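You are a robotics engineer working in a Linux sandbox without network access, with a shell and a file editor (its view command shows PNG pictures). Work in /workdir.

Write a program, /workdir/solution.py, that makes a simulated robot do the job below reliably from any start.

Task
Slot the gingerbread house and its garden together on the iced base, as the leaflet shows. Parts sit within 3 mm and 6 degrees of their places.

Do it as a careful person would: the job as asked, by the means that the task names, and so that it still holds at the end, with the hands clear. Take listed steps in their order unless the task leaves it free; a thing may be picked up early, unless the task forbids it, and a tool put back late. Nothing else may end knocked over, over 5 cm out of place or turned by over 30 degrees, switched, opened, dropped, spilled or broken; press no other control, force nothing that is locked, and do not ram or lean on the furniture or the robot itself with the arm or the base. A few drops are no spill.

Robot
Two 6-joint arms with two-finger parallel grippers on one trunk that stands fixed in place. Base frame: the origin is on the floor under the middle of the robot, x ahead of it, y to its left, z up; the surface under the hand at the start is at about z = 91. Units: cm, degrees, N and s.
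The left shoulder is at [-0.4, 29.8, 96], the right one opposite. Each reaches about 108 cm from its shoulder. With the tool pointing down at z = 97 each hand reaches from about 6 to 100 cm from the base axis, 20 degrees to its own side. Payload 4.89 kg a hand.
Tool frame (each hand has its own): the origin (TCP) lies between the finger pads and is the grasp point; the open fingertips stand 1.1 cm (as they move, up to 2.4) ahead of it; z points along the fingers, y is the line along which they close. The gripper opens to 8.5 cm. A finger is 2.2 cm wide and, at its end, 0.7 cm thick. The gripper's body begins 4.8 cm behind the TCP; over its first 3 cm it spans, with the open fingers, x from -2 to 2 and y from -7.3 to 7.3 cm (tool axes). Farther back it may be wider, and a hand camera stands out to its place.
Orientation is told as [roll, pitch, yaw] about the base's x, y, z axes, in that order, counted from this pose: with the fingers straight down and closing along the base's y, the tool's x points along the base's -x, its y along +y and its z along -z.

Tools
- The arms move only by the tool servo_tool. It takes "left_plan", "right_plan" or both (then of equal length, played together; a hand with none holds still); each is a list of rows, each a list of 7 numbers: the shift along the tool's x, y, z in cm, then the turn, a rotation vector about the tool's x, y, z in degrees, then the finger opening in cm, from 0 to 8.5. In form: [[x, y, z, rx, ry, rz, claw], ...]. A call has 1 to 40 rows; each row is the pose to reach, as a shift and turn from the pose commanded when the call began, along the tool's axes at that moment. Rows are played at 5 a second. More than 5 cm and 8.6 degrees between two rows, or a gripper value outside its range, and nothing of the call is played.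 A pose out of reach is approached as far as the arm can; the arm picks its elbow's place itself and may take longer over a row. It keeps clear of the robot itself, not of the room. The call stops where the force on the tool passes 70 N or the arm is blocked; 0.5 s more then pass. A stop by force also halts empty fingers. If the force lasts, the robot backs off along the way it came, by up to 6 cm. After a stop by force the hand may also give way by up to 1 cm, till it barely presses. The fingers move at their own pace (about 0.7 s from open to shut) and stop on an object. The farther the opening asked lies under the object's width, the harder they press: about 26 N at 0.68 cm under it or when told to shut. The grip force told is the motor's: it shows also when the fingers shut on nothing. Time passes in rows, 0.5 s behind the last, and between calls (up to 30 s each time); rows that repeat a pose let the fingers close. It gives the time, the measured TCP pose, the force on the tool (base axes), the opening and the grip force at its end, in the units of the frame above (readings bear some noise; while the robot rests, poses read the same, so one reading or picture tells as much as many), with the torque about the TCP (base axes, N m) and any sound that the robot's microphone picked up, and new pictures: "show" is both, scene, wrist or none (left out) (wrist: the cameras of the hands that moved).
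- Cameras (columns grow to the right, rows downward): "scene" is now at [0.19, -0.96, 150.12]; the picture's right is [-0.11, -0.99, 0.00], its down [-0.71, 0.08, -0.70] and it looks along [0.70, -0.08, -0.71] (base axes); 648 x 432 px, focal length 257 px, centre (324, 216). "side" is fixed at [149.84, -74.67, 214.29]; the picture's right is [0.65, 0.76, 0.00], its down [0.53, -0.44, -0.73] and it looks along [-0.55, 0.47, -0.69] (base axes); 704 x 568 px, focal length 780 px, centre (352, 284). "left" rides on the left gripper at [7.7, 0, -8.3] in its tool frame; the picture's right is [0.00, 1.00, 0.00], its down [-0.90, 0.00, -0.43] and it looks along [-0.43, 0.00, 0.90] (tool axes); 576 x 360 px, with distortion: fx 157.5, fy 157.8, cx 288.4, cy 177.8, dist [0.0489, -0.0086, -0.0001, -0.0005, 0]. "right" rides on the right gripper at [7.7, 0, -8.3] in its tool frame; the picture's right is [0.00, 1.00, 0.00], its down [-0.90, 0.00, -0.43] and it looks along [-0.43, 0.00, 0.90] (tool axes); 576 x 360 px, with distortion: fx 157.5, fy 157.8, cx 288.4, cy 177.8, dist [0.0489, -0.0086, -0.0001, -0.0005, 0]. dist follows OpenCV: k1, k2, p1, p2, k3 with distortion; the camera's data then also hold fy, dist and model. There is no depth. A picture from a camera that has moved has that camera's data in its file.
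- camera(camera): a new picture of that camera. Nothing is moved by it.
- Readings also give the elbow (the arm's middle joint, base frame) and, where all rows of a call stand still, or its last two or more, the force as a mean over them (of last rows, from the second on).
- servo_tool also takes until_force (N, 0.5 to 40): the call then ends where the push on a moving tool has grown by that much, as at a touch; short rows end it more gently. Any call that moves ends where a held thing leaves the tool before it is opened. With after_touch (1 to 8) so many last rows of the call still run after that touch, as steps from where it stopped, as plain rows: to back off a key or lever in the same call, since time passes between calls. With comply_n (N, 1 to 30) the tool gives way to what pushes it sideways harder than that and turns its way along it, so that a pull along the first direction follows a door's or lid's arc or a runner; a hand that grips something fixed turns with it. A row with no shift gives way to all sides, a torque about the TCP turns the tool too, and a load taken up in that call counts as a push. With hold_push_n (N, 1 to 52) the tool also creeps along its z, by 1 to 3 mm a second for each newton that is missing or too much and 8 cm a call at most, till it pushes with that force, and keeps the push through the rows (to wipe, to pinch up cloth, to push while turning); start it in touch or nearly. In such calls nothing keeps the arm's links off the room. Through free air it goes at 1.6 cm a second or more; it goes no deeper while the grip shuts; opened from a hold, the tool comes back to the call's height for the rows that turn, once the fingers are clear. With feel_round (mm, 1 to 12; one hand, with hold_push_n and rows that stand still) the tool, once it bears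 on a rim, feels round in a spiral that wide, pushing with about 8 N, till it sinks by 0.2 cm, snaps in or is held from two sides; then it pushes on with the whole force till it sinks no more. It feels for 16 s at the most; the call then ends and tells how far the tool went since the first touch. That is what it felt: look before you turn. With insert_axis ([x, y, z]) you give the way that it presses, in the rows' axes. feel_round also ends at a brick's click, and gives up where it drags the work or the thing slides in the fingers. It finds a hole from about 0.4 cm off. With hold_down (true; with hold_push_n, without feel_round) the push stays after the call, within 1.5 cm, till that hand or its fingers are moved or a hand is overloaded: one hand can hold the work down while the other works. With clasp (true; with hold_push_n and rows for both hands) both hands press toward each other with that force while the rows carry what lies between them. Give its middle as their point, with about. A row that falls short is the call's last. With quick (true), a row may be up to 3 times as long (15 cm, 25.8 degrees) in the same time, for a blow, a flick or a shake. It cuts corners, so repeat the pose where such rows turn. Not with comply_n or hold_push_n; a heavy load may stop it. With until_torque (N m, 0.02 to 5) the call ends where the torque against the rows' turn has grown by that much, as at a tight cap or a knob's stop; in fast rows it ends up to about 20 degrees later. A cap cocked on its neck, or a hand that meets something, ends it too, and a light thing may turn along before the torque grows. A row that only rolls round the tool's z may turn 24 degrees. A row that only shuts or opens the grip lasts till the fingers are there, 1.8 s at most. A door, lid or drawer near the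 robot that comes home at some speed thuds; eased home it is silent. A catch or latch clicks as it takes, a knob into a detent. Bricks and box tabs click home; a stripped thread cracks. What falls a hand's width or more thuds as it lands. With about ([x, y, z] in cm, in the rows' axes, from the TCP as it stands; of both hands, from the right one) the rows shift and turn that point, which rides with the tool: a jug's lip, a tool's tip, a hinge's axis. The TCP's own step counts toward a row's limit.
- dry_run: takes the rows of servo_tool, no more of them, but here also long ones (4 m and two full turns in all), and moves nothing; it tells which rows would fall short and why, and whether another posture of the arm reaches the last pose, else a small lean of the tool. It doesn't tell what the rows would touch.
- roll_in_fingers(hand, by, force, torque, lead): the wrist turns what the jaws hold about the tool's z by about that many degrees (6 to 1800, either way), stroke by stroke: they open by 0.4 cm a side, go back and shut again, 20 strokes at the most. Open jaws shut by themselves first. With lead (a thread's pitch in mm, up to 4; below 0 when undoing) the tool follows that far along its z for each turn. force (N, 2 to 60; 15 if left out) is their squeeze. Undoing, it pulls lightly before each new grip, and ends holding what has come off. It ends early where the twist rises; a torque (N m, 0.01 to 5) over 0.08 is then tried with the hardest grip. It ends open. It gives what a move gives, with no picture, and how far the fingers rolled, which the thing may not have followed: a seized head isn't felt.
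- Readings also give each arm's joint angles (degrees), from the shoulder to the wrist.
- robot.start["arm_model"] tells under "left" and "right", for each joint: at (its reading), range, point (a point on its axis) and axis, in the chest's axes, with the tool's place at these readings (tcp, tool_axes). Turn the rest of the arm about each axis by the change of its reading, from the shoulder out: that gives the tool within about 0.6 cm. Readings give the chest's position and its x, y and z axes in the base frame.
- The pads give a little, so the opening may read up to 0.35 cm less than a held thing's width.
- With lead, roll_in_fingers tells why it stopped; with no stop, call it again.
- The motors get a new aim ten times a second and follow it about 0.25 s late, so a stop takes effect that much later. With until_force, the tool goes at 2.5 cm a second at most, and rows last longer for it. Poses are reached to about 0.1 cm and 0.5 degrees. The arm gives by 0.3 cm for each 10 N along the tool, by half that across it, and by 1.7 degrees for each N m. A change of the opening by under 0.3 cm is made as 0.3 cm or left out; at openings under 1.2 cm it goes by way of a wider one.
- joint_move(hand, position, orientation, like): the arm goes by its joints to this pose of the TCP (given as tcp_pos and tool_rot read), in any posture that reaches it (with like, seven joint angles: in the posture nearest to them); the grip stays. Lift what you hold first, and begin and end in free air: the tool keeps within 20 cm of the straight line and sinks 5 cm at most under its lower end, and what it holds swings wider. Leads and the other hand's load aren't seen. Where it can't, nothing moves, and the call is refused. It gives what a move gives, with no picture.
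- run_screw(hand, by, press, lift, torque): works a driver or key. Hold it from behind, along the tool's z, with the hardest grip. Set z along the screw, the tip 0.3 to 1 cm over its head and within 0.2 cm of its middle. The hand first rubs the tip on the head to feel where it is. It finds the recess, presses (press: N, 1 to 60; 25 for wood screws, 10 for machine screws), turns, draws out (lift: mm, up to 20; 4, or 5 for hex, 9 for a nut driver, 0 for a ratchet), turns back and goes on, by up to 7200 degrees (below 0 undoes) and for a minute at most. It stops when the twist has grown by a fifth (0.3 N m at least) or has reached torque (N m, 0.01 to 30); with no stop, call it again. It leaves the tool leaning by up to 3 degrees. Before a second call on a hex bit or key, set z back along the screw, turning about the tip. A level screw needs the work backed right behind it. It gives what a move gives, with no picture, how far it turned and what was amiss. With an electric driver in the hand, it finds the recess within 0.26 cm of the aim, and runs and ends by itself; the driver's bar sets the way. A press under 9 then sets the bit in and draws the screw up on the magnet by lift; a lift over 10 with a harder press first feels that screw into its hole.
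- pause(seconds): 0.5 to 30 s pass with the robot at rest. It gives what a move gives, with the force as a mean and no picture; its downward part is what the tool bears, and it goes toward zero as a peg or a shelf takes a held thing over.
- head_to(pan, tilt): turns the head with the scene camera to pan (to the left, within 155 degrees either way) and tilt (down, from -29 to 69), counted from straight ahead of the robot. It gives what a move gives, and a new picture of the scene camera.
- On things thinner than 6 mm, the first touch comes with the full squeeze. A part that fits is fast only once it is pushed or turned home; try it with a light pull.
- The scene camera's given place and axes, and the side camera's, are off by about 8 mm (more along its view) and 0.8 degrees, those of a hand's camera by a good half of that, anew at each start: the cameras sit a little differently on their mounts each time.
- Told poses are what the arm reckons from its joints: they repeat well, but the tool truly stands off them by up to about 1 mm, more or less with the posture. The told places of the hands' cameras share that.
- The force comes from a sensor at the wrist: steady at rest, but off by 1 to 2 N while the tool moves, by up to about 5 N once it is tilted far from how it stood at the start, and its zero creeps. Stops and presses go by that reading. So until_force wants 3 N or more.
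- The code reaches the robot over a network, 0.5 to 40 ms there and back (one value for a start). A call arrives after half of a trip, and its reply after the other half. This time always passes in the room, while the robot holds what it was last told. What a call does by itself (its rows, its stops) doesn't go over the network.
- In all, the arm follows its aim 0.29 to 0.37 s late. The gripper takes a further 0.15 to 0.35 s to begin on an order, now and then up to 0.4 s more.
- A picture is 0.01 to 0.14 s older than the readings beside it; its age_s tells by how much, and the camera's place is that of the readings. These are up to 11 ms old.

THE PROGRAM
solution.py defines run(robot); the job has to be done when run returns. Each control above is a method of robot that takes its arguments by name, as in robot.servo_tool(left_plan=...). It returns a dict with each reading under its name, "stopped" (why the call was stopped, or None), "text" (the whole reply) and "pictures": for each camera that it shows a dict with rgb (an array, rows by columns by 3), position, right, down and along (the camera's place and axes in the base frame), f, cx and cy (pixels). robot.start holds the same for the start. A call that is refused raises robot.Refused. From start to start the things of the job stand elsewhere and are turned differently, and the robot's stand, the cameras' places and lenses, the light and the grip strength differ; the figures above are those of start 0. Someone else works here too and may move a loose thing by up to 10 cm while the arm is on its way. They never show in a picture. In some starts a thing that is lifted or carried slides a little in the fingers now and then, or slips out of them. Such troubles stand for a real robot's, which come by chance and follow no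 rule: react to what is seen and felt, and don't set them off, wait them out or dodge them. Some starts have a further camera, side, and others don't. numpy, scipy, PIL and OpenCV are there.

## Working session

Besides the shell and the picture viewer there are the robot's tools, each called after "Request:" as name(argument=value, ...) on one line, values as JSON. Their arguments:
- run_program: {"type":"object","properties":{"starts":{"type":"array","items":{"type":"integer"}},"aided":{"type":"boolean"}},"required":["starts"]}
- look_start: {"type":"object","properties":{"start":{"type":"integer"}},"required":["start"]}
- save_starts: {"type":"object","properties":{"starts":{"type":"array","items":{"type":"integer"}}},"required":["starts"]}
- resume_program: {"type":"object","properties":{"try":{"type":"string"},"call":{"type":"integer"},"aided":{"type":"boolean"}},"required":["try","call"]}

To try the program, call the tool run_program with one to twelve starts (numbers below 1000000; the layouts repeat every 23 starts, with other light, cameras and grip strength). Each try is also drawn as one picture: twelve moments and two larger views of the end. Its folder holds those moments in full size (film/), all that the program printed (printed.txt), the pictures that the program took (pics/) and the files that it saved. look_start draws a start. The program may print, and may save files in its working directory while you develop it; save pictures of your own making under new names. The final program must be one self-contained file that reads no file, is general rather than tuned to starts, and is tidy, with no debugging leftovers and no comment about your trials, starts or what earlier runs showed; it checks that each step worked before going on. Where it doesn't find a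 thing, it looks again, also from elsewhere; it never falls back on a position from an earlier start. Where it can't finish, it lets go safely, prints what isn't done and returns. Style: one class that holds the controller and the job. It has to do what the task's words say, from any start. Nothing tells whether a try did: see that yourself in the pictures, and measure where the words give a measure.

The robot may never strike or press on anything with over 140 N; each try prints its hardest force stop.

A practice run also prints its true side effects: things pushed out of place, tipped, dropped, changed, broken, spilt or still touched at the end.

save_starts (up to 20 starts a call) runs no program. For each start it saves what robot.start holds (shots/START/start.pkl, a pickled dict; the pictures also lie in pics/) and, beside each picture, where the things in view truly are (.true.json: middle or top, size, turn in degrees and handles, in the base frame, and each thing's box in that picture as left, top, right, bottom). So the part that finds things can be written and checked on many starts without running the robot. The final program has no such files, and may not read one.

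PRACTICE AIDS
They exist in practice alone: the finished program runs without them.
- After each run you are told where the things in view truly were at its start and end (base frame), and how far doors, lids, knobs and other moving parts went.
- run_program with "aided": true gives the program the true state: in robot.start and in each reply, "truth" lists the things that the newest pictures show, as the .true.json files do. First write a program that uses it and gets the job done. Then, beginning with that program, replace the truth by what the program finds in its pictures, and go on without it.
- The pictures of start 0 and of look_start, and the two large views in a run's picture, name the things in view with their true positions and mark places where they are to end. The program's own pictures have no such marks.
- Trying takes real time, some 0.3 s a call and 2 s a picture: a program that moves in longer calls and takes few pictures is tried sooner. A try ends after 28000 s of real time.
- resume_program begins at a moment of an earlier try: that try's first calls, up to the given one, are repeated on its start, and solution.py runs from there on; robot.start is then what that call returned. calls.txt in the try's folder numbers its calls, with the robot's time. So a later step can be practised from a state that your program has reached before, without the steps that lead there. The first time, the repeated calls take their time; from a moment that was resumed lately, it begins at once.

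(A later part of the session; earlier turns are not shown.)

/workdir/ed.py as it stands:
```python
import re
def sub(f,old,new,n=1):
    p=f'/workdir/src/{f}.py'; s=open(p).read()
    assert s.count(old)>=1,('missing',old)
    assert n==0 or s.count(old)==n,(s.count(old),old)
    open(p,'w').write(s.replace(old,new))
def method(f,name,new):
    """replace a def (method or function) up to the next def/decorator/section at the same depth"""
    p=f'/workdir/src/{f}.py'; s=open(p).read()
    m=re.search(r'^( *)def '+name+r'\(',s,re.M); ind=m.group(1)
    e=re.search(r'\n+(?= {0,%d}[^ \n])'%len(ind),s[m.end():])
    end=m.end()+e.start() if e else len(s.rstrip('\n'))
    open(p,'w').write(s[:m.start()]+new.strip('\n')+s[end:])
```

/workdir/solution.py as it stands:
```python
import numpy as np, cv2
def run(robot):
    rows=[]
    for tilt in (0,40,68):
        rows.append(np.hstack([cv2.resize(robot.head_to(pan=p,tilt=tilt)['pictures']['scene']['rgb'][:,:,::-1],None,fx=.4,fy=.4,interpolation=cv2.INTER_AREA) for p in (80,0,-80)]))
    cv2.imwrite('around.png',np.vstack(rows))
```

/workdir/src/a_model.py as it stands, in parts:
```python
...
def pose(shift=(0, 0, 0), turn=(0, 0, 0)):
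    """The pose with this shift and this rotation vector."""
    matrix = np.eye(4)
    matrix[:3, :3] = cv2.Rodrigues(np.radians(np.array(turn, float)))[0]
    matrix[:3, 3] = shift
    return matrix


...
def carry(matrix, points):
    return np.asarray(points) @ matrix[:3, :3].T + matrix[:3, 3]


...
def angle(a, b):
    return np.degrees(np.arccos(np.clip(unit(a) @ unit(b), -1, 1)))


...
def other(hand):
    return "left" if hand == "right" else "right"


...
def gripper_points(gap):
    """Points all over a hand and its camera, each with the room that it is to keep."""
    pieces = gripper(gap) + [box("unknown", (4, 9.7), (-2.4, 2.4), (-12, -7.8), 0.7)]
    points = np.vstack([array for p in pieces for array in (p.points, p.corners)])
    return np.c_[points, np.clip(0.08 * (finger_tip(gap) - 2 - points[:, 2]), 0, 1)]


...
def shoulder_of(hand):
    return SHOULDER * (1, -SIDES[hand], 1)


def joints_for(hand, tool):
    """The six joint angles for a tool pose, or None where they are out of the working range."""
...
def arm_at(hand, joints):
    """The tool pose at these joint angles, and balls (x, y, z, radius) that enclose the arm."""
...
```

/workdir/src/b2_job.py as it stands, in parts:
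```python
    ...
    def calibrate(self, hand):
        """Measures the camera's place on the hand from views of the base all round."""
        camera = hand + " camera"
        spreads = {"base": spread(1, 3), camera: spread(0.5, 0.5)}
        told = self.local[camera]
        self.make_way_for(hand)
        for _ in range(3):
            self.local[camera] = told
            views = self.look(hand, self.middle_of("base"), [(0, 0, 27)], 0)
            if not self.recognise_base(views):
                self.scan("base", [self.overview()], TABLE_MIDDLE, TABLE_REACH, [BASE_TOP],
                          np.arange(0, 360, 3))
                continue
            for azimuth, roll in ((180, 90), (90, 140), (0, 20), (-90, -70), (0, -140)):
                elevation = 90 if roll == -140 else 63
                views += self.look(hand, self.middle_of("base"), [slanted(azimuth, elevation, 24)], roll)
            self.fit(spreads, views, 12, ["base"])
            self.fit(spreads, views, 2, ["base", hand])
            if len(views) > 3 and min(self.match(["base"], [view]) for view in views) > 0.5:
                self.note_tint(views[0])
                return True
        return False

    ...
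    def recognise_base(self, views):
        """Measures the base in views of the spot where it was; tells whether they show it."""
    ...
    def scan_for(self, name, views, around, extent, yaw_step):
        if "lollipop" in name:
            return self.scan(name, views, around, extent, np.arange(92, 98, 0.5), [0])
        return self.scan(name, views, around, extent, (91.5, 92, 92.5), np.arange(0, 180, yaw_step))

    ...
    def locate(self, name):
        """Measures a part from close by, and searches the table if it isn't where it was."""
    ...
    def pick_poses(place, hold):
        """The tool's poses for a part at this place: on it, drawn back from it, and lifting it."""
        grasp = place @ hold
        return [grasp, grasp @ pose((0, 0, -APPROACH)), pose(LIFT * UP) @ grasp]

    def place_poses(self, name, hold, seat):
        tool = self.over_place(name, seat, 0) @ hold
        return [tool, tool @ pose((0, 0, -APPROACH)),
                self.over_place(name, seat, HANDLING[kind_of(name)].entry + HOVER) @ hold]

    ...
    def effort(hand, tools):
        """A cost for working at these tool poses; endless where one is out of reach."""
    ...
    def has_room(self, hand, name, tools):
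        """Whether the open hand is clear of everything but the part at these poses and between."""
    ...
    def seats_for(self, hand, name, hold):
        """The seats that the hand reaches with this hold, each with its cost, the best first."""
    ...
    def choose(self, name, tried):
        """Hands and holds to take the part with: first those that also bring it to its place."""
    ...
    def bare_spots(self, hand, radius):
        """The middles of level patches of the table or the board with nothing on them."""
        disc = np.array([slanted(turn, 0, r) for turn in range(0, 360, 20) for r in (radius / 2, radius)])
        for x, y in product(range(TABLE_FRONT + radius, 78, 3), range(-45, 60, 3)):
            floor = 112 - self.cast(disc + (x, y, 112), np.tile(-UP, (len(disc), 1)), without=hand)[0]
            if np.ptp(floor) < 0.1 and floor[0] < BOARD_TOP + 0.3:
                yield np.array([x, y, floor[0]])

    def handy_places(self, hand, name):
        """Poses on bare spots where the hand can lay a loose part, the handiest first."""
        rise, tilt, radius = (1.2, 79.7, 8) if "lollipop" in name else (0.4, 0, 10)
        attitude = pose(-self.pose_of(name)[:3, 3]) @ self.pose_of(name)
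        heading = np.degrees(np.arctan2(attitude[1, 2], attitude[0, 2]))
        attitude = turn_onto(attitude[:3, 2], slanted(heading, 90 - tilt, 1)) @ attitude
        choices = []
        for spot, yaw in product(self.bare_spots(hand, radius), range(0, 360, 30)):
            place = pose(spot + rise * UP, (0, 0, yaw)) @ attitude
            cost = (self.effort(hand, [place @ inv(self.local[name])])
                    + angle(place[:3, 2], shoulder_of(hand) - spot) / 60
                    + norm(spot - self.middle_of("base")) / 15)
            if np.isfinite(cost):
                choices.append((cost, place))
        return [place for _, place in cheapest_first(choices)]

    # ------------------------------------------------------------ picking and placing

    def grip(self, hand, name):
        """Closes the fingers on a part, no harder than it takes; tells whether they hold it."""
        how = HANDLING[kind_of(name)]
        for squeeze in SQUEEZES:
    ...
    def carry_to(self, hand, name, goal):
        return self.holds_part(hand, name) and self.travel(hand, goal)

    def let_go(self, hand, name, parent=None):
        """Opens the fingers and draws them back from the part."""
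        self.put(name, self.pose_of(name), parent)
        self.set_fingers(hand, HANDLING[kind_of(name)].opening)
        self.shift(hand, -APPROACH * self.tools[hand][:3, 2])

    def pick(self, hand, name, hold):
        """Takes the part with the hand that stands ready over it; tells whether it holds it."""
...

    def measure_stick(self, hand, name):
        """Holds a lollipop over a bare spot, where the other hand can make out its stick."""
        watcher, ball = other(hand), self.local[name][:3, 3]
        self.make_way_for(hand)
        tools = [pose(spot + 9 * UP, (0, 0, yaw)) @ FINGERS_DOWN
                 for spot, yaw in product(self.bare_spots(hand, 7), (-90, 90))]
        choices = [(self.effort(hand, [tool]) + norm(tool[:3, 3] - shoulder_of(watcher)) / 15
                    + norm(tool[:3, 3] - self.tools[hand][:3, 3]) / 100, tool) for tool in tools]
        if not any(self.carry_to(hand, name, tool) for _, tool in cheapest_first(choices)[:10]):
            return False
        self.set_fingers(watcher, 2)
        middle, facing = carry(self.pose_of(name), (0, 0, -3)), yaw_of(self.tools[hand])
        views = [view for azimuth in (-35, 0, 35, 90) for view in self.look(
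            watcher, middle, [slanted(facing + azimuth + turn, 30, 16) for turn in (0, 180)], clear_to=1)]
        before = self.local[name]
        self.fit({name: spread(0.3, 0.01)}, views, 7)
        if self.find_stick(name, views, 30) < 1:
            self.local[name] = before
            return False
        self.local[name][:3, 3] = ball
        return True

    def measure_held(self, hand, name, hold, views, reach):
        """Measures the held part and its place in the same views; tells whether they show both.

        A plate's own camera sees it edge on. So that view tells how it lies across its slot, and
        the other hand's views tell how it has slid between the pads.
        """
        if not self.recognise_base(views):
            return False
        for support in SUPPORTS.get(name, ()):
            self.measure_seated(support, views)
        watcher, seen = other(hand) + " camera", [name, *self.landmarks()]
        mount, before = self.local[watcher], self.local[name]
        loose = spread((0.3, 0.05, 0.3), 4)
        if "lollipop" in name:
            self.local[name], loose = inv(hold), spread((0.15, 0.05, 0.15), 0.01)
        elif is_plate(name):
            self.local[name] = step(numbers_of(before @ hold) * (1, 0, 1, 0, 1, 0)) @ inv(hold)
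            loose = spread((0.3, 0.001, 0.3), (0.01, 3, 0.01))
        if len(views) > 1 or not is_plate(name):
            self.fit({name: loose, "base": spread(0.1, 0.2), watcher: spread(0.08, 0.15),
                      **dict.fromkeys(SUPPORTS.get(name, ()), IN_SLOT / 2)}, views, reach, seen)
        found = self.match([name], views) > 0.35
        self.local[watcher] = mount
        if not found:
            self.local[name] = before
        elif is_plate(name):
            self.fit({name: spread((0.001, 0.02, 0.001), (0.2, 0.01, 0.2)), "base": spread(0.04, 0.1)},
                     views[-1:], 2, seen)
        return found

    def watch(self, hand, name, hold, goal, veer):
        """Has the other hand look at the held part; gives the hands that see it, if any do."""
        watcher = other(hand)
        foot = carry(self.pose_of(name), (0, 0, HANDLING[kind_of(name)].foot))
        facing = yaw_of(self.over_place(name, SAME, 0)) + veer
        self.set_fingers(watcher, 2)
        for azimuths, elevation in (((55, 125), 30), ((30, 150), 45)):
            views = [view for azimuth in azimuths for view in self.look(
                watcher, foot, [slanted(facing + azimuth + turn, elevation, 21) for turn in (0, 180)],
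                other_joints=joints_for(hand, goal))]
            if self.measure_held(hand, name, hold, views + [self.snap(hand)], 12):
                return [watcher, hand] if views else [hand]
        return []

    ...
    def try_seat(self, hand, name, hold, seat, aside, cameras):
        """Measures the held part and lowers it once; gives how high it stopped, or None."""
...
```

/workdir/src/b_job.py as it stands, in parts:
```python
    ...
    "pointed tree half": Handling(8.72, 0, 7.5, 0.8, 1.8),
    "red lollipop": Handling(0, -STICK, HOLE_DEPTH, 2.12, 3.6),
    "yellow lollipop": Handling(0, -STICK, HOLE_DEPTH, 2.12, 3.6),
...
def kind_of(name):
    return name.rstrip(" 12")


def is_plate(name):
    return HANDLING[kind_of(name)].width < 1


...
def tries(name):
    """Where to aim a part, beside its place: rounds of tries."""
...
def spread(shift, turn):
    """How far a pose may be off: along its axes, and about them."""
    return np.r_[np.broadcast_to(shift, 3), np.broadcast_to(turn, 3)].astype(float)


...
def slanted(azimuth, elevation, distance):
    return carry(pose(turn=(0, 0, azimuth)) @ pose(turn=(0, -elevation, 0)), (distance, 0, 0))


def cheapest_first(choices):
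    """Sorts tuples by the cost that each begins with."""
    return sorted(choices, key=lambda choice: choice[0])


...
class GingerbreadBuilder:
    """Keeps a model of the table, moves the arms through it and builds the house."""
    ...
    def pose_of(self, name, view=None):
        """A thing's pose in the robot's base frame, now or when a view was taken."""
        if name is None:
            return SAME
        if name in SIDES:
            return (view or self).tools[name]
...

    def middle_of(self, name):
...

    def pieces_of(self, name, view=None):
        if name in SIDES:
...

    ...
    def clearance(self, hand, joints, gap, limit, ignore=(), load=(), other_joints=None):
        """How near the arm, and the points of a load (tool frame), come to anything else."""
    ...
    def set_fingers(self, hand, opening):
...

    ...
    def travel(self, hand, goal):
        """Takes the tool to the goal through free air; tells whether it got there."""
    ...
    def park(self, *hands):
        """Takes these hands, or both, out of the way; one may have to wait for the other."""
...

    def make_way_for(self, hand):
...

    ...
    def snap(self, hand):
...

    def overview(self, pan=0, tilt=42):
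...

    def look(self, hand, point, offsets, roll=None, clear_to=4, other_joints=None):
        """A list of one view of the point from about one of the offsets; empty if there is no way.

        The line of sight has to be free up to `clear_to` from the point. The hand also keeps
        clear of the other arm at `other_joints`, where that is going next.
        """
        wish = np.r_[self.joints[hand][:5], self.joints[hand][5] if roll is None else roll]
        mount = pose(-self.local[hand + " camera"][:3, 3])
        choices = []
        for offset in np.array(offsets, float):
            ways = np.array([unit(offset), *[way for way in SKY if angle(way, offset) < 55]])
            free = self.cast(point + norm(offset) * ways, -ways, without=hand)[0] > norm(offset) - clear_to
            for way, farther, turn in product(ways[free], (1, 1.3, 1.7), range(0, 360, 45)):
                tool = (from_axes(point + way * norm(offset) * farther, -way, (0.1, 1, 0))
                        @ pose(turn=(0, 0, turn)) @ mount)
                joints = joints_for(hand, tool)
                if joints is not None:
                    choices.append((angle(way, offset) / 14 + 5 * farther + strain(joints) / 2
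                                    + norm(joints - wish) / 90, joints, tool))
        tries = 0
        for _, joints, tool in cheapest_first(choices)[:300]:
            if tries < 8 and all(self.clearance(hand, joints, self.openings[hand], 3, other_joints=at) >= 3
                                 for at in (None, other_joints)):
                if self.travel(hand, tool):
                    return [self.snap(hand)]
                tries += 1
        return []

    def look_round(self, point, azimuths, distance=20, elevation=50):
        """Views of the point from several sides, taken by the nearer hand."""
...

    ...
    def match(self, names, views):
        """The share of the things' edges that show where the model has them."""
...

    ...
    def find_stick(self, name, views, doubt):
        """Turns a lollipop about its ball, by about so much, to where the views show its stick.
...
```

```bash
cd /workdir && cp -r src src_026 && cat > e2.py <<'E'
from ed import *
sub('b_job','''    def look(self, hand, point, offsets, roll=None, clear_to=4, other_joints=None):
        """A list of one view of the point from about one of the offsets; empty if there is no way.

        The line of sight has to be free up to `clear_to` from the point. The hand also keeps
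        clear of the other arm at `other_joints`, where that is going next.
        """''','''    def look(self, hand, point, offsets, roll=None, clear_to=4, postures=()):
        """A list of one view of the point from about one of the offsets; empty if there is no way.

        The line of sight has to be free up to `clear_to` from the point. The hand also keeps
        clear of the postures that the other arm is going to take.
        """''')
sub('b_job','for at in (None, other_joints)):','for at in (None, *postures)):')
sub('b2_job','other_joints=joints_for(hand, goal))]','postures=[joints_for(hand, goal)])]')
method('b2_job','handy_places','''
    def handy_places(self, hand, name):
        """Poses on bare spots where the hand can lay a loose part, the handiest first."""
        tilt, radius = (80, 8) if "lollipop" in name else (0, 10)
        corners = carry(self.local[name], np.vstack([p.corners for p in self.pieces_of(name)]))
        attitudes = []
        for lean in range(-60, 61):
            tool = pose(turn=(0, lean, 0)) @ FINGERS_DOWN
            tool = pose(-carry(tool, corners)[:, 2].min() * UP) @ tool
            touches = carry(tool, gripper_points(3.6)[:, :3])[:, 2].min() < 0.1
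            attitudes.append((abs(angle((tool @ self.local[name])[:3, 2], UP) - tilt) + 90 * touches, tool))
        choices = []
        for spot, yaw in product(self.bare_spots(hand, radius), range(0, 360, 30)):
            tool = pose(spot, (0, 0, yaw)) @ cheapest_first(attitudes)[0][1]
            place = tool @ self.local[name]
            cost = (self.effort(hand, [tool]) + angle(place[:3, 2], shoulder_of(hand) - spot) / 60
                    + norm(spot - self.middle_of("base")) / 15)
            if np.isfinite(cost):
                choices.append((cost, place))
        return [place for _, place in cheapest_first(choices)]
''')
method('b2_job','measure_stick','''
    def measure_stick(self, hand, name):
        """Turns a held lollipop round over a bare spot, where the other hand makes out its stick."""
        watcher = other(hand)
        self.make_way_for(hand)
        tools = [pose(spot + 8 * UP, (0, 0, 90 * SIDES[hand])) @ FINGERS_DOWN
                 for spot in self.bare_spots(hand, 7)]
        choices = [(self.effort(hand, [tool]) + norm(tool[:3, 3] - shoulder_of(watcher)) / 20
                    + norm(tool[:3, 3] - self.tools[hand][:3, 3]) / 60, tool) for tool in tools]
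        for _, tool in cheapest_first(choices)[:30]:
            postures = [np.r_[joints_for(hand, tool)[:5], roll] for roll in range(-150, 151, 60)]
            tools = [arm_at(hand, joints)[0] for joints in postures]
            if all(self.clearance(hand, joints, 3.6, 2) >= 2 for joints in postures) and self.carry_to(
                    hand, name, tools[0]):
                break
        else:
            return False
        self.set_fingers(watcher, 2)
        if not self.look(watcher, tool[:3, 3] - UP, [slanted(turn, 35, 19) for turn in range(0, 360, 90)],
                         clear_to=3, postures=postures):
            return False
        views = [self.snap(watcher) for tool in tools if self.carry_to(hand, name, tool)] + [self.snap(hand)]
        mount, before = self.local[watcher + " camera"], self.local[name]
        self.fit({name: spread(0.3, 0.01), watcher + " camera": spread(0.1, 0.1)}, views, 7, [name])
        found = self.find_stick(name, views, 30) > 1
        self.local[watcher + " camera"] = mount
        if not found:
            self.local[name] = before
        return found
''')
sub('b2_job','''        if not self.recognise_base(views):
            return False
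        for support in SUPPORTS.get(name, ()):''','''        if not self.recognise_base(views):
            return False
        if "lollipop" in name:
            return self.match([name], views) > 0.35
        for support in SUPPORTS.get(name, ()):''')
sub('b2_job','''        if "lollipop" in name:
            self.local[name], loose = inv(hold), spread((0.15, 0.05, 0.15), 0.01)
        elif is_plate(name):''','''        if is_plate(name):''')
sub('b2_job','''            views = [view for azimuth in azimuths for view in self.look(''','''            views = [view for azimuth in azimuths if "lollipop" not in name for view in self.look(''')
method('b2_job','place','''
    def free_seats(self, hand, name):
        """The seats that the hand can bring its part to, each with the tool's poses for it."""
        hold = inv(self.local[name])
        for _, seat in self.seats_for(hand, name, hold):
            tools = self.place_poses(name, hold, seat)
            if self.has_room(hand, name, tools):
                yield seat, tools

    def place(self, hand, name):
        """Brings the held part into its place, and lets go only if it went in."""
        hold = inv(self.local[name])
        for asides, veer in zip(tries(name), (0, 15, -15)):
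            self.make_way_for(hand)
            if "lollipop" in name and any(self.free_seats(hand, name)):
                self.measure_stick(hand, name)
                self.make_way_for(hand)
            for seat, tools in self.free_seats(hand, name):
                if self.carry_to(hand, name, tools[2]):
                    break
            else:
                return
            cameras = self.watch(hand, name, hold, tools[0], veer)
            for aside in asides if cameras else ():
                height = self.try_seat(hand, name, hold, seat, aside, cameras)
                if height is None:
                    break
                if height < SEATED:
                    self.let_go(hand, name, "base")
                    return
''')
sub('b_job','''Handling(0, -STICK, HOLE_DEPTH, 2.12, 3.6)''','''Handling(0, -STICK, HOLE_DEPTH, 2.2, 3.6)''',2)
E
python3 e2.py && cat > src/z_only.py <<'E'
ONLY = ['red lollipop', 'yellow lollipop']
_asm = GingerbreadBuilder.assemble
GingerbreadBuilder.assemble = lambda s, n, k: _asm(s, n, 3) or True if n in ONLY else True
GingerbreadBuilder.inspect = lambda s: []
E
./mk && cat src/z_only.py >> solution.py && echo ok
```

```text
ok
```

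Request:
run_program(starts=[8,20,7,14])

```text
start 8: the program ran to its end; ended at 624 s after 188 calls; force stops 0; side effects: none; picture: runs/027_start8/film.png
truly, at the start (base frame, cm): iced base middle [64.7, 15.5, 93.4], turned 87.0 degrees; window gable middle [73.2, 43.6, 99.1], turned -85.0 degrees; door gable middle [68.7, 43.2, 99.1], turned -85.0 degrees; gingerbread wall middle [64.2, 42.8, 95.5], turned -85.0 degrees; gingerbread roof middle [52.9, 40.3, 93.5], turned 7.0 degrees; gingerbread wall middle [59.7, 42.5, 95.5], turned -85.0 degrees; gingerbread roof middle [42.1, -3.6, 93.0], turned -154.0 degrees; candy stick middle [60.8, -12.6, 93.6], turned 5.0 degrees; lower tree half middle [73.8, -6.6, 96.9], turned -85.0 degrees; lower tree half middle [74.6, -16.5, 96.9], turned -85.0 degrees; pointed tree half middle [77.9, -6.2, 97.4], turned -85.0 degrees; pointed tree half middle [78.7, -16.2, 97.4], turned -85.0 degrees; gingerbread fence middle [69.6, -6.9, 94.8], turned -85.0 degrees; gingerbread fence middle [70.4, -16.9, 94.8], turned -85.0 degrees; red lollipop middle [78.5, -24.5, 94.2], turned 119.0 degrees; yellow lollipop middle [48.1, 9.6, 93.0], turned 32.0 degrees
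truly, at the end (base frame, cm): iced base middle [64.7, 15.5, 93.4], turned 87.0 degrees; window gable middle [73.2, 43.6, 99.1], turned -85.0 degrees; door gable middle [68.7, 43.2, 99.1], turned -85.0 degrees; gingerbread wall middle [64.2, 42.8, 95.5], turned -85.0 degrees; gingerbread roof middle [52.9, 40.3, 93.5], turned 7.0 degrees; gingerbread wall middle [59.7, 42.5, 95.5], turned -85.0 degrees; gingerbread roof middle [42.1, -3.6, 93.0], turned -154.0 degrees; candy stick middle [60.8, -12.6, 93.6], turned 5.0 degrees; lower tree half middle [73.8, -6.6, 96.9], turned -85.0 degrees; lower tree half middle [74.6, -16.5, 96.9], turned -85.0 degrees; pointed tree half middle [77.9, -6.2, 97.4], turned -85.0 degrees; pointed tree half middle [78.7, -16.2, 97.4], turned -85.0 degrees; gingerbread fence middle [69.6, -6.9, 94.8], turned -85.0 degrees; gingerbread fence middle [70.4, -16.9, 94.8], turned -85.0 degrees; red lollipop middle [69.8, 6.8, 96.6], turned -138.0 degrees; yellow lollipop middle [70.2, 14.7, 96.6], turned -32.0 degrees
The house and its garden are complete.
cpu 47

start 20: the program ran to its end; ended at 594 s after 182 calls; force stops 0; side effects: none; picture: runs/027_start20/film.png
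truly, at the start (base frame, cm): iced base middle [52.0, 19.3, 93.4], turned -15.0 degrees; window gable middle [81.4, 53.2, 99.1], turned -89.0 degrees; door gable middle [76.9, 53.1, 99.1], turned -89.0 degrees; gingerbread wall middle [72.4, 53.0, 95.5], turned -89.0 degrees; gingerbread roof middle [47.5, 48.7, 93.1], turned 134.0 degrees; gingerbread wall middle [67.9, 52.9, 95.5], turned -89.0 degrees; gingerbread roof middle [48.5, -6.2, 93.1], turned 61.0 degrees; candy stick middle [65.9, -2.2, 93.6], turned 1.0 degrees; lower tree half middle [79.2, 3.1, 96.9], turned -89.0 degrees; lower tree half middle [79.4, -6.9, 96.9], turned -89.0 degrees; pointed tree half middle [83.4, 3.2, 97.4], turned -89.0 degrees; pointed tree half middle [83.6, -6.8, 97.4], turned -89.0 degrees; gingerbread fence middle [75.0, 3.0, 94.8], turned -89.0 degrees; gingerbread fence middle [75.2, -7.0, 94.8], turned -89.0 degrees; red lollipop middle [69.4, -15.3, 94.2], turned 82.0 degrees; yellow lollipop middle [78.4, -14.5, 92.5], turned -112.0 degrees
truly, at the end (base frame, cm): iced base middle [51.9, 19.3, 93.4], turned -15.0 degrees; window gable middle [81.4, 53.2, 99.1], turned -89.0 degrees; door gable middle [76.9, 53.1, 99.1], turned -89.0 degrees; gingerbread wall middle [72.4, 53.0, 95.5], turned -89.0 degrees; gingerbread roof middle [47.5, 48.7, 93.1], turned 134.0 degrees; gingerbread wall middle [67.9, 52.9, 95.5], turned -89.0 degrees; gingerbread roof middle [48.5, -6.2, 93.1], turned 61.0 degrees; candy stick middle [65.9, -2.2, 93.6], turned 1.0 degrees; lower tree half middle [79.2, 3.1, 96.9], turned -89.0 degrees; lower tree half middle [79.4, -6.9, 96.9], turned -89.0 degrees; pointed tree half middle [83.4, 3.2, 97.4], turned -89.0 degrees; pointed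 tree half middle [83.6, -6.8, 97.4], turned -89.0 degrees; gingerbread fence middle [75.0, 3.0, 94.8], turned -89.0 degrees; gingerbread fence middle [75.2, -7.0, 94.8], turned -89.0 degrees; red lollipop middle [42.0, 16.1, 95.9], turned 98.0 degrees; yellow lollipop middle [49.6, 14.3, 96.4], turned -147.0 degrees
The house and its garden are complete.
cpu 47

start 7: the program ran to its end; ended at 661 s after 209 calls; force stops 0; side effects: none; picture: runs/027_start7/film.png
truly, at the start (base frame, cm): iced base middle [48.8, 2.7, 93.4], turned 39.0 degrees; window gable middle [80.8, 29.4, 99.1], turned -92.0 degrees; door gable middle [76.3, 29.6, 99.1], turned -92.0 degrees; gingerbread wall middle [71.8, 29.7, 95.5], turned -92.0 degrees; gingerbread roof middle [57.1, 33.1, 93.5], turned -131.0 degrees; gingerbread wall middle [67.3, 29.9, 95.5], turned -92.0 degrees; gingerbread roof middle [51.5, -30.5, 93.5], turned 105.0 degrees; candy stick middle [61.8, -24.9, 93.6], turned -2.0 degrees; lower tree half middle [75.4, -20.4, 96.9], turned -92.0 degrees; lower tree half middle [75.0, -30.4, 96.9], turned -92.0 degrees; pointed tree half middle [79.6, -20.6, 97.4], turned -92.0 degrees; pointed tree half middle [79.2, -30.6, 97.4], turned -92.0 degrees; gingerbread fence middle [71.2, -20.3, 94.8], turned -92.0 degrees; gingerbread fence middle [70.8, -30.3, 94.8], turned -92.0 degrees; red lollipop middle [83.1, -15.0, 94.2], turned -167.0 degrees; yellow lollipop middle [79.5, 2.9, 93.0], turned 147.0 degrees
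truly, at the end (base frame, cm): iced base middle [48.8, 2.7, 93.4], turned 39.0 degrees; window gable middle [80.8, 29.4, 99.1], turned -92.0 degrees; door gable middle [76.3, 29.6, 99.1], turned -92.0 degrees; gingerbread wall middle [71.8, 29.7, 95.5], turned -92.0 degrees; gingerbread roof middle [57.1, 33.1, 93.5], turned -131.0 degrees; gingerbread wall middle [67.3, 29.9, 95.5], turned -92.0 degrees; gingerbread roof middle [51.5, -30.5, 93.5], turned 105.0 degrees; candy stick middle [61.8, -24.9, 93.6], turned -2.0 degrees; lower tree half middle [75.4, -20.4, 96.9], turned -92.0 degrees; lower tree half middle [75.0, -30.4, 96.9], turned -92.0 degrees; pointed tree half middle [79.6, -20.6, 97.4], turned -92.0 degrees; pointed tree half middle [79.2, -30.6, 97.4], turned -92.0 degrees; gingerbread fence middle [71.2, -20.3, 94.8], turned -92.0 degrees; gingerbread fence middle [70.8, -30.3, 94.8], turned -92.0 degrees; red lollipop middle [45.0, -6.9, 96.4], turned -69.0 degrees; yellow lollipop middle [51.3, -1.8, 96.7], turned -67.0 degrees
The house and its garden are complete.
cpu 48

start 14: the program ran to its end; ended at 675 s after 214 calls; force stops 0; side effects: none; picture: runs/027_start14/film.png
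truly, at the start (base frame, cm): iced base middle [43.4, -0.6, 93.4], turned 119.0 degrees; window gable middle [73.3, 26.2, 99.1], turned -91.0 degrees; door gable middle [68.8, 26.4, 99.1], turned -91.0 degrees; gingerbread wall middle [64.3, 26.5, 95.5], turned -91.0 degrees; gingerbread roof middle [39.2, 29.3, 93.1], turned -109.0 degrees; gingerbread wall middle [59.8, 26.6, 95.5], turned -91.0 degrees; gingerbread roof middle [40.7, -30.2, 93.4], turned 105.0 degrees; candy stick middle [55.1, -28.3, 93.6], turned -1.0 degrees; lower tree half middle [68.6, -23.7, 96.9], turned -91.0 degrees; lower tree half middle [68.4, -33.7, 96.9], turned -91.0 degrees; pointed tree half middle [72.8, -23.8, 97.4], turned -91.0 degrees; pointed tree half middle [72.5, -33.7, 97.4], turned -92.0 degrees; gingerbread fence middle [64.4, -23.6, 94.8], turned -91.0 degrees; gingerbread fence middle [64.2, -33.6, 94.8], turned -91.0 degrees; red lollipop middle [75.3, -36.4, 93.8], turned 88.0 degrees; yellow lollipop middle [72.2, -4.9, 93.0], turned 129.0 degrees
truly, at the end (base frame, cm): iced base middle [43.4, -0.6, 93.4], turned 119.0 degrees; window gable middle [73.3, 26.2, 99.1], turned -91.0 degrees; door gable middle [68.8, 26.4, 99.1], turned -91.0 degrees; gingerbread wall middle [64.3, 26.5, 95.5], turned -91.0 degrees; gingerbread roof middle [39.2, 29.3, 93.1], turned -108.0 degrees; gingerbread wall middle [59.8, 26.6, 95.5], turned -91.0 degrees; gingerbread roof middle [40.7, -30.2, 93.4], turned 105.0 degrees; candy stick middle [55.1, -28.3, 93.6], turned -1.0 degrees; lower tree half middle [68.6, -23.7, 96.9], turned -91.0 degrees; lower tree half middle [68.4, -33.7, 96.9], turned -91.0 degrees; pointed tree half middle [72.8, -23.8, 97.4], turned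 -91.0 degrees; pointed tree half middle [72.5, -33.6, 97.4], turned -91.0 degrees; gingerbread fence middle [64.4, -23.6, 94.8], turned -91.0 degrees; gingerbread fence middle [64.2, -33.6, 94.8], turned -91.0 degrees; red lollipop middle [52.4, -5.3, 96.6], turned 117.0 degrees; yellow lollipop middle [48.5, 1.5, 96.6], turned -86.0 degrees
truly, parts that move: island top drawer slides from 0 (shut) to 418 (open) mm: 0 at the start, 0 to 0 on the way, 0 at the end
The house and its garden are complete.
cpu 56
```

```bash
cd /workdir; for s in 8 20 7 14; do echo == $s; ./lg 027_start$s 85 | grep -v "recognise#\|measure_held.*True\|align\|set_fingers\|assemble" | cut -c1-125; done
```

```text
== 8
90 find_stick#24 red lollipop 1.38 [0.71 0. 0.66] mid [78.58 -24.39 94.13] yaw 0.0 tilt 1.9 
97 pick right red lollipop True gap 2.20 grip 6.5 lean 0 joints [3. 36. 63. 98. 90. 27.] F [0.08 -0.13 -0.75] 
115 find_stick#26 red lollipop 3.32 [0.52 0.28 0.58 0.52 0.44 0.51 0.47] [0.02 0.04 0.03 1.62 -0.47 -0.01] 
115 measure_stick right red lollipop True at [37.01 -17.99 98.98] way [0.01 0. 1. ] (5s)
124 lower right red lollipop height -0.02 F [0.89 0.33 0.89] grip 6.1 
127 let_go right red lollipop base off place [-0.02 -0.02 0.07 -0. -0.6 0.19] 
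127 place right red lollipop True lean 1 joints [28. 44. 43. 88. 90. -51.] (5s)
141 find_stick#34 yellow lollipop 2.27 [0.68 0.8 0.8 ] mid [48.1 9.56 93.07] yaw 26.0 tilt 81.0 
148 pick left yellow lollipop True gap 2.24 grip 7.0 lean 30 joints [29. 27. 77. 75. 100. -17.] F [0.61 -1.65 -0.59] 
165 find_stick#36 yellow lollipop 3.50 [0.82 0.71 0.48 0. 0. 0.66 0.83] [-0.02 -0. 0.11 0.24 -0.42 -0.17] 
165 measure_stick left yellow lollipop True at [37.02 9.02 98.99] way [0.76 0.17 0.63] 
178 lower left yellow lollipop height -0.04 F [-0.8 0.7 -0.4] grip 6.5 
181 let_go left yellow lollipop base off place [-0.05 0.01 -0.04 0.2 -0.12 0.07] 
181 place left yellow lollipop True lean 51 joints [-4. 48. 44. 52. 55. -132.] (5s)
== 20
86 find_stick#24 red lollipop 1.53 [0.7 0.17 0.66] mid [69.46 -15.11 94.09] yaw -0.0 tilt 2.1 
93 pick right red lollipop True gap 2.20 grip 5.2 lean 0 joints [12. 27. 76. 103. 90. 36.] F [-0.42 0.95 -0.14] 
111 find_stick#26 red lollipop 2.65 [0.33 0.4 0.31 0.52 0.27 0.34 0.47] [-0.06 0.17 0.02 7.15 -0.33 -0.09] 
111 measure_stick right red lollipop True at [37.04 -15.01 99.03] way [0.01 -0.09 1. ] (4s)
118 lower right red lollipop height -0.16 F [-0.3 0.49 0.02] grip 6.2 
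121 let_go right red lollipop base off place [0.05 0.03 -0.16 -0.11 0.04 -0.2 ] 
121 place right red lollipop True lean 5 joints [46. 22. 79. 106. 87. 54.] (5s)
135 find_stick#34 yellow lollipop 2.37 [0.83 0.72 0.81] mid [78.43 -14.46 92.44] yaw 47.8 tilt 100.8 
141 pick right yellow lollipop True gap 2.20 grip 4.1 lean 45 joints [-3. 46. 55. 82. 49. 61.] F [-1.47 2.16 0.21] 
158 find_stick#36 yellow lollipop 2.81 [0.67 0.64 0.42 0. 0. 0.54 0.54] [0.12 -0.03 0.1 -1.01 -0.68 1.06] 
158 measure_stick right yellow lollipop True at [36.99 -15. 98.99] way [0.78 -0.33 0.53] (4s)
171 lower right yellow lollipop height -0.10 F [1. 2.1 2.75] grip 2.5 
174 let_go right yellow lollipop base off place [0.04 0.04 -0.1 -0.45 0.36 -0.29] 
174 place right yellow lollipop True lean 58 joints [41. 19. 121. 198. 91. 24.] (5s)
== 7
89 find_stick#25 red lollipop 1.10 [0.45 0. 0.65] mid [83.07 -14.98 94.19] yaw -0.0 tilt 2.0 
96 pick right red lollipop True gap 2.25 grip 8.4 lean 0 joints [10. 48. 42. 90. 90. 46.] F [-0.66 0.33 -0.32] 
114 find_stick#27 red lollipop 3.79 [0.59 0.64 0.51 0.62 0.59 0.55 0.3 ] [-0.02 -0.07 -0.05 -2.35 -0.41 0.01] 
114 measure_stick right red lollipop True at [37. -18. 99.03] way [0. 0.01 1. ] (5s)
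128 lower right red lollipop height -0.04 F [-0.07 0.53 1.11] grip 8.4 
131 let_go right red lollipop base off place [-0.03 0.01 -0.03 0.43 -0.44 -0.06] 
131 place right red lollipop True lean 4 joints [28. 2. 104. 110. 92. -34.] (6s)
145 find_stick#35 yellow lollipop 2.36 [0.89 0.74 0.73] mid [79.48 2.86 93.23] yaw -27.8 tilt 82.4 
152 pick left yellow lollipop True gap 2.20 grip 5.1 lean 16 joints [13. 49. 44. 92. 74. -96.] F [-0.31 -0.47 -1.41] 
169 find_stick#37 yellow lollipop 2.94 [0. 0.73 0.71 0.86 0.51 0. 0.13] [-0.08 -0.01 0.05 -0.54 2.69 0.5 ] 
169 measure_stick left yellow lollipop True at [37.02 17.99 98.97] way [-0.87 -0.25 0.42] (4s)
185 lower left yellow lollipop height 0.93 F [-0.78 -0.92 1.9 ] grip 4.8 
197 lower left yellow lollipop height -0.24 F [-1.02 -1.29 0.33] grip 4.9 
200 let_go left yellow lollipop base off place [-0.08 0.24 -0.07 -0.59 -0.23 0.42] 
200 place left yellow lollipop True lean 61 joints [17. 51. 40. 35. 60. 33.] (5s)
== 14
91 find_stick#18 red lollipop 1.33 [0.76 0.57 0. ] mid [75.37 -36.38 93.76] yaw 0.3 tilt 31.8 
99 find_stick#22 yellow lollipop 1.84 [0.58 0.75 0.51] mid [72.26 -4.87 93.09] yaw -43.6 tilt 84.2 
105 find_stick#25 yellow lollipop 2.03 [0.68 0.75 0.59] mid [72.3 -4.87 93.05] yaw -43.4 tilt 83.9 
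112 find_stick#28 red lollipop 1.36 [0.64 0.72 0. ] mid [75.44 -36.43 93.81] yaw 0.8 tilt 35.1 
119 pick right red lollipop True gap 2.21 grip 5.8 lean 0 joints [-6. 27. 77. 104. 90. 41.] F [-0.11 0.46 -0.63] 
122 travel left FAILED to [48.9 0.24 100.69] 
138 find_stick#30 red lollipop 2.63 [0.73 0.57 0.38 0.3 0. 0.66 0. ] [-0.12 0.04 0. 1.27 3.39 -1.04] 
138 measure_stick right red lollipop True at [61.04 6.03 100.17] way [-0.35 0.39 0.85] (8s)
152 lower right red lollipop height -0.14 F [-1.45 0.25 -0.47] grip 5.4 
155 let_go right red lollipop base off place [0.07 0.05 -0.14 -0.06 0.2 0.02] 
155 place right red lollipop True lean 32 joints [26. 37. 53. 59. 91. 46.] (9s)
167 find_stick#38 yellow lollipop 2.05 [0.73 0.77 0.55] mid [72.27 -4.87 93.03] yaw -41.7 tilt 82.3 
175 pick left yellow lollipop True gap 2.24 grip 6.0 lean 15 joints [20. 50. 41. 86. 76. -112.] F [-0.77 -0.81 -0.05] 
177 travel right FAILED to [49.25 11.05 101.1 ] 
192 find_stick#40 yellow lollipop 3.34 [0. 0.85 0.87 0.84 0.48 0. 0.31] [-0.04 0.01 0.04 -0.26 1.77 0.1 ] 
192 measure_stick left yellow lollipop True at [60.99 6.01 100.13] way [-0.9 -0.16 0.41] (6s)
204 lower left yellow lollipop height 0.03 F [-0.5 1.1 -0.5] grip 6.1 
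207 let_go left yellow lollipop base off place [0.05 0.07 0.02 -0.14 -0.01 -0.07] 
207 place left yellow lollipop True lean 66 joints [19. 55. 36. 27. 68. 20.] (7s)
```

```bash
cd /workdir && python3 - <<'E'
from ed import *
sub('b_job','HOLE_DEPTH, 2.2, 3.6','HOLE_DEPTH, 2.15, 3.6',2)
E
cat > src/z_drop.py <<'E'
def place(self, hand, name):
    self.make_way_for(hand); H = DROP[name]
    foot = HANDLING[kind_of(name)].foot
    att = pose(-self.pose_of(name)[:3, 3]) @ self.pose_of(name)
    spots = sorted(self.bare_spots(hand, 7), key=lambda s: norm(s - shoulder_of(hand) - (45, -20 * SIDES[hand], 0)))
    for spot in spots:
        if self.travel(hand, pose(spot + (H - foot) * UP) @ att @ inv(self.local[name])): break
    log('DROP', name, spot, H)
    self.let_go(hand, name); self.put(name, pose(spot + 0.4 * UP, (90, 0, 0)) @ pose((0, 0, -3)))
    self.look_round(spot, [180], 30, 70)
GingerbreadBuilder.place = place
DROP = {'window gable': 9, 'wall 1': 6, 'roof 1': 12, 'candy stick': 15, 'lower tree half 2': 12, 'pointed tree half 2': 7, 'fence 2': 10}
_asm = GingerbreadBuilder.assemble
def one(s, n, k):
    if n in DROP:
        s.locate(n); s.park(); origin = s.pose_of(n)
        for hand, hold in s.choose(n, []):
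            s.set_fingers(hand, HANDLING[kind_of(n)].opening)
            if s.travel(hand, s.pick_poses(origin, hold)[1]):
                if s.pick(hand, n, hold): s.place(hand, n)
                break
    return True
GingerbreadBuilder.assemble = one
GingerbreadBuilder.inspect = lambda s: s.overview() and []
E
./mk && cat src/z_drop.py >> solution.py && echo ok
```

```text
ok
```

Request:
run_program(starts=[8,12])

```text
start 8: the program ran to its end; ended at 793 s after 218 calls; force stops 0; side effects: none; picture: runs/028_start8/film.png
truly, at the start (base frame, cm): iced base middle [64.7, 15.5, 93.4], turned 87.0 degrees; window gable middle [73.2, 43.6, 99.1], turned -85.0 degrees; door gable middle [68.7, 43.2, 99.1], turned -85.0 degrees; gingerbread wall middle [64.2, 42.8, 95.5], turned -85.0 degrees; gingerbread roof middle [52.9, 40.3, 93.5], turned 7.0 degrees; gingerbread wall middle [59.7, 42.5, 95.5], turned -85.0 degrees; gingerbread roof middle [42.1, -3.6, 93.0], turned -154.0 degrees; candy stick middle [60.8, -12.6, 93.6], turned 5.0 degrees; lower tree half middle [73.8, -6.6, 96.9], turned -85.0 degrees; lower tree half middle [74.6, -16.5, 96.9], turned -85.0 degrees; pointed tree half middle [77.9, -6.2, 97.4], turned -85.0 degrees; pointed tree half middle [78.7, -16.2, 97.4], turned -85.0 degrees; gingerbread fence middle [69.6, -6.9, 94.8], turned -85.0 degrees; gingerbread fence middle [70.4, -16.9, 94.8], turned -85.0 degrees; red lollipop middle [78.5, -24.5, 94.2], turned 119.0 degrees; yellow lollipop middle [48.1, 9.6, 93.0], turned 32.0 degrees
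truly, at the end (base frame, cm): iced base middle [64.7, 15.5, 93.4], turned 87.0 degrees; window gable middle [29.9, 20.4, 91.4], turned -85.0 degrees; door gable middle [68.7, 43.2, 99.1], turned -85.0 degrees; gingerbread wall middle [64.2, 42.8, 95.5], turned -85.0 degrees; gingerbread roof middle [52.9, 40.3, 93.5], turned 7.0 degrees; gingerbread wall middle [37.2, -18.1, 94.0], turned -85.0 degrees; gingerbread roof middle [43.0, -30.0, 92.3], turned -153.0 degrees; candy stick middle [51.9, -33.1, 91.6], turned 3.0 degrees; lower tree half middle [73.8, -6.6, 96.9], turned -85.0 degrees; lower tree half middle [32.1, 5.8, 91.4], turned -86.0 degrees; pointed tree half middle [77.9, -6.2, 97.4], turned -85.0 degrees; pointed tree half middle [55.0, -6.0, 97.1], turned -85.0 degrees; gingerbread fence middle [69.6, -6.9, 94.8], turned -85.0 degrees; gingerbread fence middle [34.1, -6.2, 91.4], turned -85.0 degrees; red lollipop middle [78.5, -24.5, 94.2], turned 119.0 degrees; yellow lollipop middle [48.1, 9.6, 93.0], turned 32.0 degrees
The house and its garden are complete.
cpu 52

start 12: the program ran to its end; ended at 739 s after 210 calls; force stops 0; side effects: none; picture: runs/028_start12/film.png
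truly, at the start (base frame, cm): iced base middle [59.2, 13.2, 93.4], turned -81.0 degrees; window gable middle [69.5, 42.5, 99.1], turned -81.0 degrees; door gable middle [65.0, 41.9, 99.1], turned -81.0 degrees; gingerbread wall middle [60.6, 41.2, 95.5], turned -81.0 degrees; gingerbread roof middle [40.8, 35.6, 93.5], turned 87.0 degrees; gingerbread wall middle [56.1, 40.5, 95.5], turned -81.0 degrees; gingerbread roof middle [48.3, -11.4, 93.5], turned 112.0 degrees; candy stick middle [60.9, -14.4, 93.6], turned 9.0 degrees; lower tree half middle [73.4, -7.4, 96.9], turned -81.0 degrees; lower tree half middle [74.9, -17.3, 96.9], turned -81.0 degrees; pointed tree half middle [77.6, -6.8, 97.4], turned -81.0 degrees; pointed tree half middle [79.1, -16.7, 97.4], turned -81.0 degrees; gingerbread fence middle [69.3, -8.1, 94.8], turned -81.0 degrees; gingerbread fence middle [70.8, -18.0, 94.8], turned -81.0 degrees; red lollipop middle [64.0, -22.6, 93.0], turned 5.0 degrees; yellow lollipop middle [76.1, 3.7, 93.0], turned -94.0 degrees
truly, at the end (base frame, cm): iced base middle [59.2, 13.2, 93.4], turned -81.0 degrees; window gable middle [43.4, 10.0, 93.3], turned -82.0 degrees; door gable middle [65.0, 41.9, 99.1], turned -81.0 degrees; gingerbread wall middle [60.6, 41.2, 95.5], turned -81.0 degrees; gingerbread roof middle [43.2, -33.1, 92.9], turned 88.0 degrees; gingerbread wall middle [36.9, -21.0, 94.0], turned -82.0 degrees; gingerbread roof middle [48.3, -11.4, 93.5], turned 112.0 degrees; candy stick middle [61.0, -14.3, 93.6], turned 9.0 degrees; lower tree half middle [73.4, -7.4, 96.9], turned -81.0 degrees; lower tree half middle [56.9, -35.3, 91.4], turned -81.0 degrees; pointed tree half middle [77.6, -6.8, 97.4], turned -81.0 degrees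; pointed tree half middle [64.0, -35.9, 95.9], turned -81.0 degrees; gingerbread fence middle [69.3, -8.1, 94.8], turned -81.0 degrees; gingerbread fence middle [41.4, -49.0, 93.3], turned 97.0 degrees; red lollipop middle [64.0, -22.6, 93.0], turned 5.0 degrees; yellow lollipop middle [76.1, 3.7, 93.0], turned -94.0 degrees
The house and its garden are complete.
cpu 47
```

```bash
cd /workdir && ./lg 028_start12 85 | grep -i "candy" | cut -c1-140;  python3 -c "
import cv2,numpy as np,glob
I=[cv2.resize(cv2.imread(sorted(glob.glob(f'runs/028_start{s}/pics/*scene.png'))[-1])[130:380,130:530],None,fx=2,fy=2,interpolation=cv2.INTER_CUBIC) for s in (8,12)]
cv2.imwrite('pics/a.png',np.hstack(I))"
```

```text
140 recognise#24 candy stick True off rack [-0. 0.03 0.06 0.01 -0.09 -0.02] [0.7, 0.69, 0.82] 
149 pick left candy stick True gap 1.15 grip 6.4 lean 0 joints [36. 42. 55. 97. 90. -46.] F [0.17 0.32 -1.02] 
149 DROP candy stick [76. -45. 91.] 15
151 let_go left candy stick mid [60.87 -14.31 96.87] yaw -81.4 tilt 0.4 
```

View /workdir/pics/a.png

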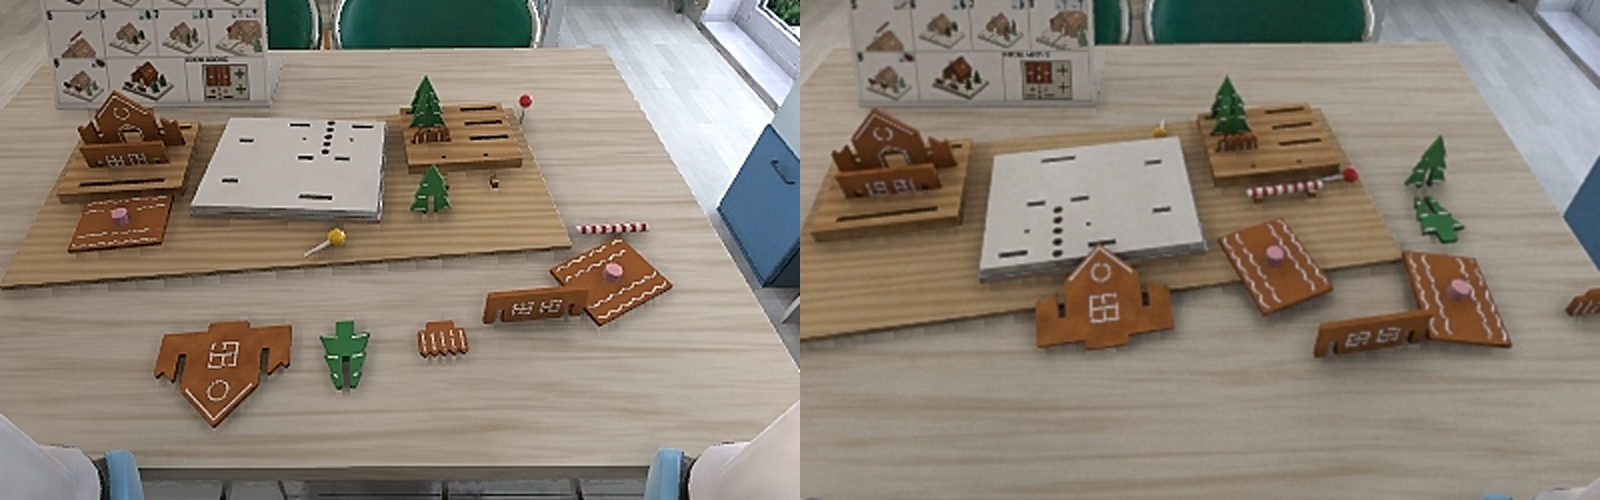

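```bash
cd /workdir; ls runs/028_start8/film | head -30; ./mk
```

```text
00_0s.png
01_28s.png
02_57s.png
03_102s.png
04_143s.png
05_187s.png
06_253s.png
07_317s.png
08_453s.png
09_642s.png
10_723s.png
11_793s.png
```

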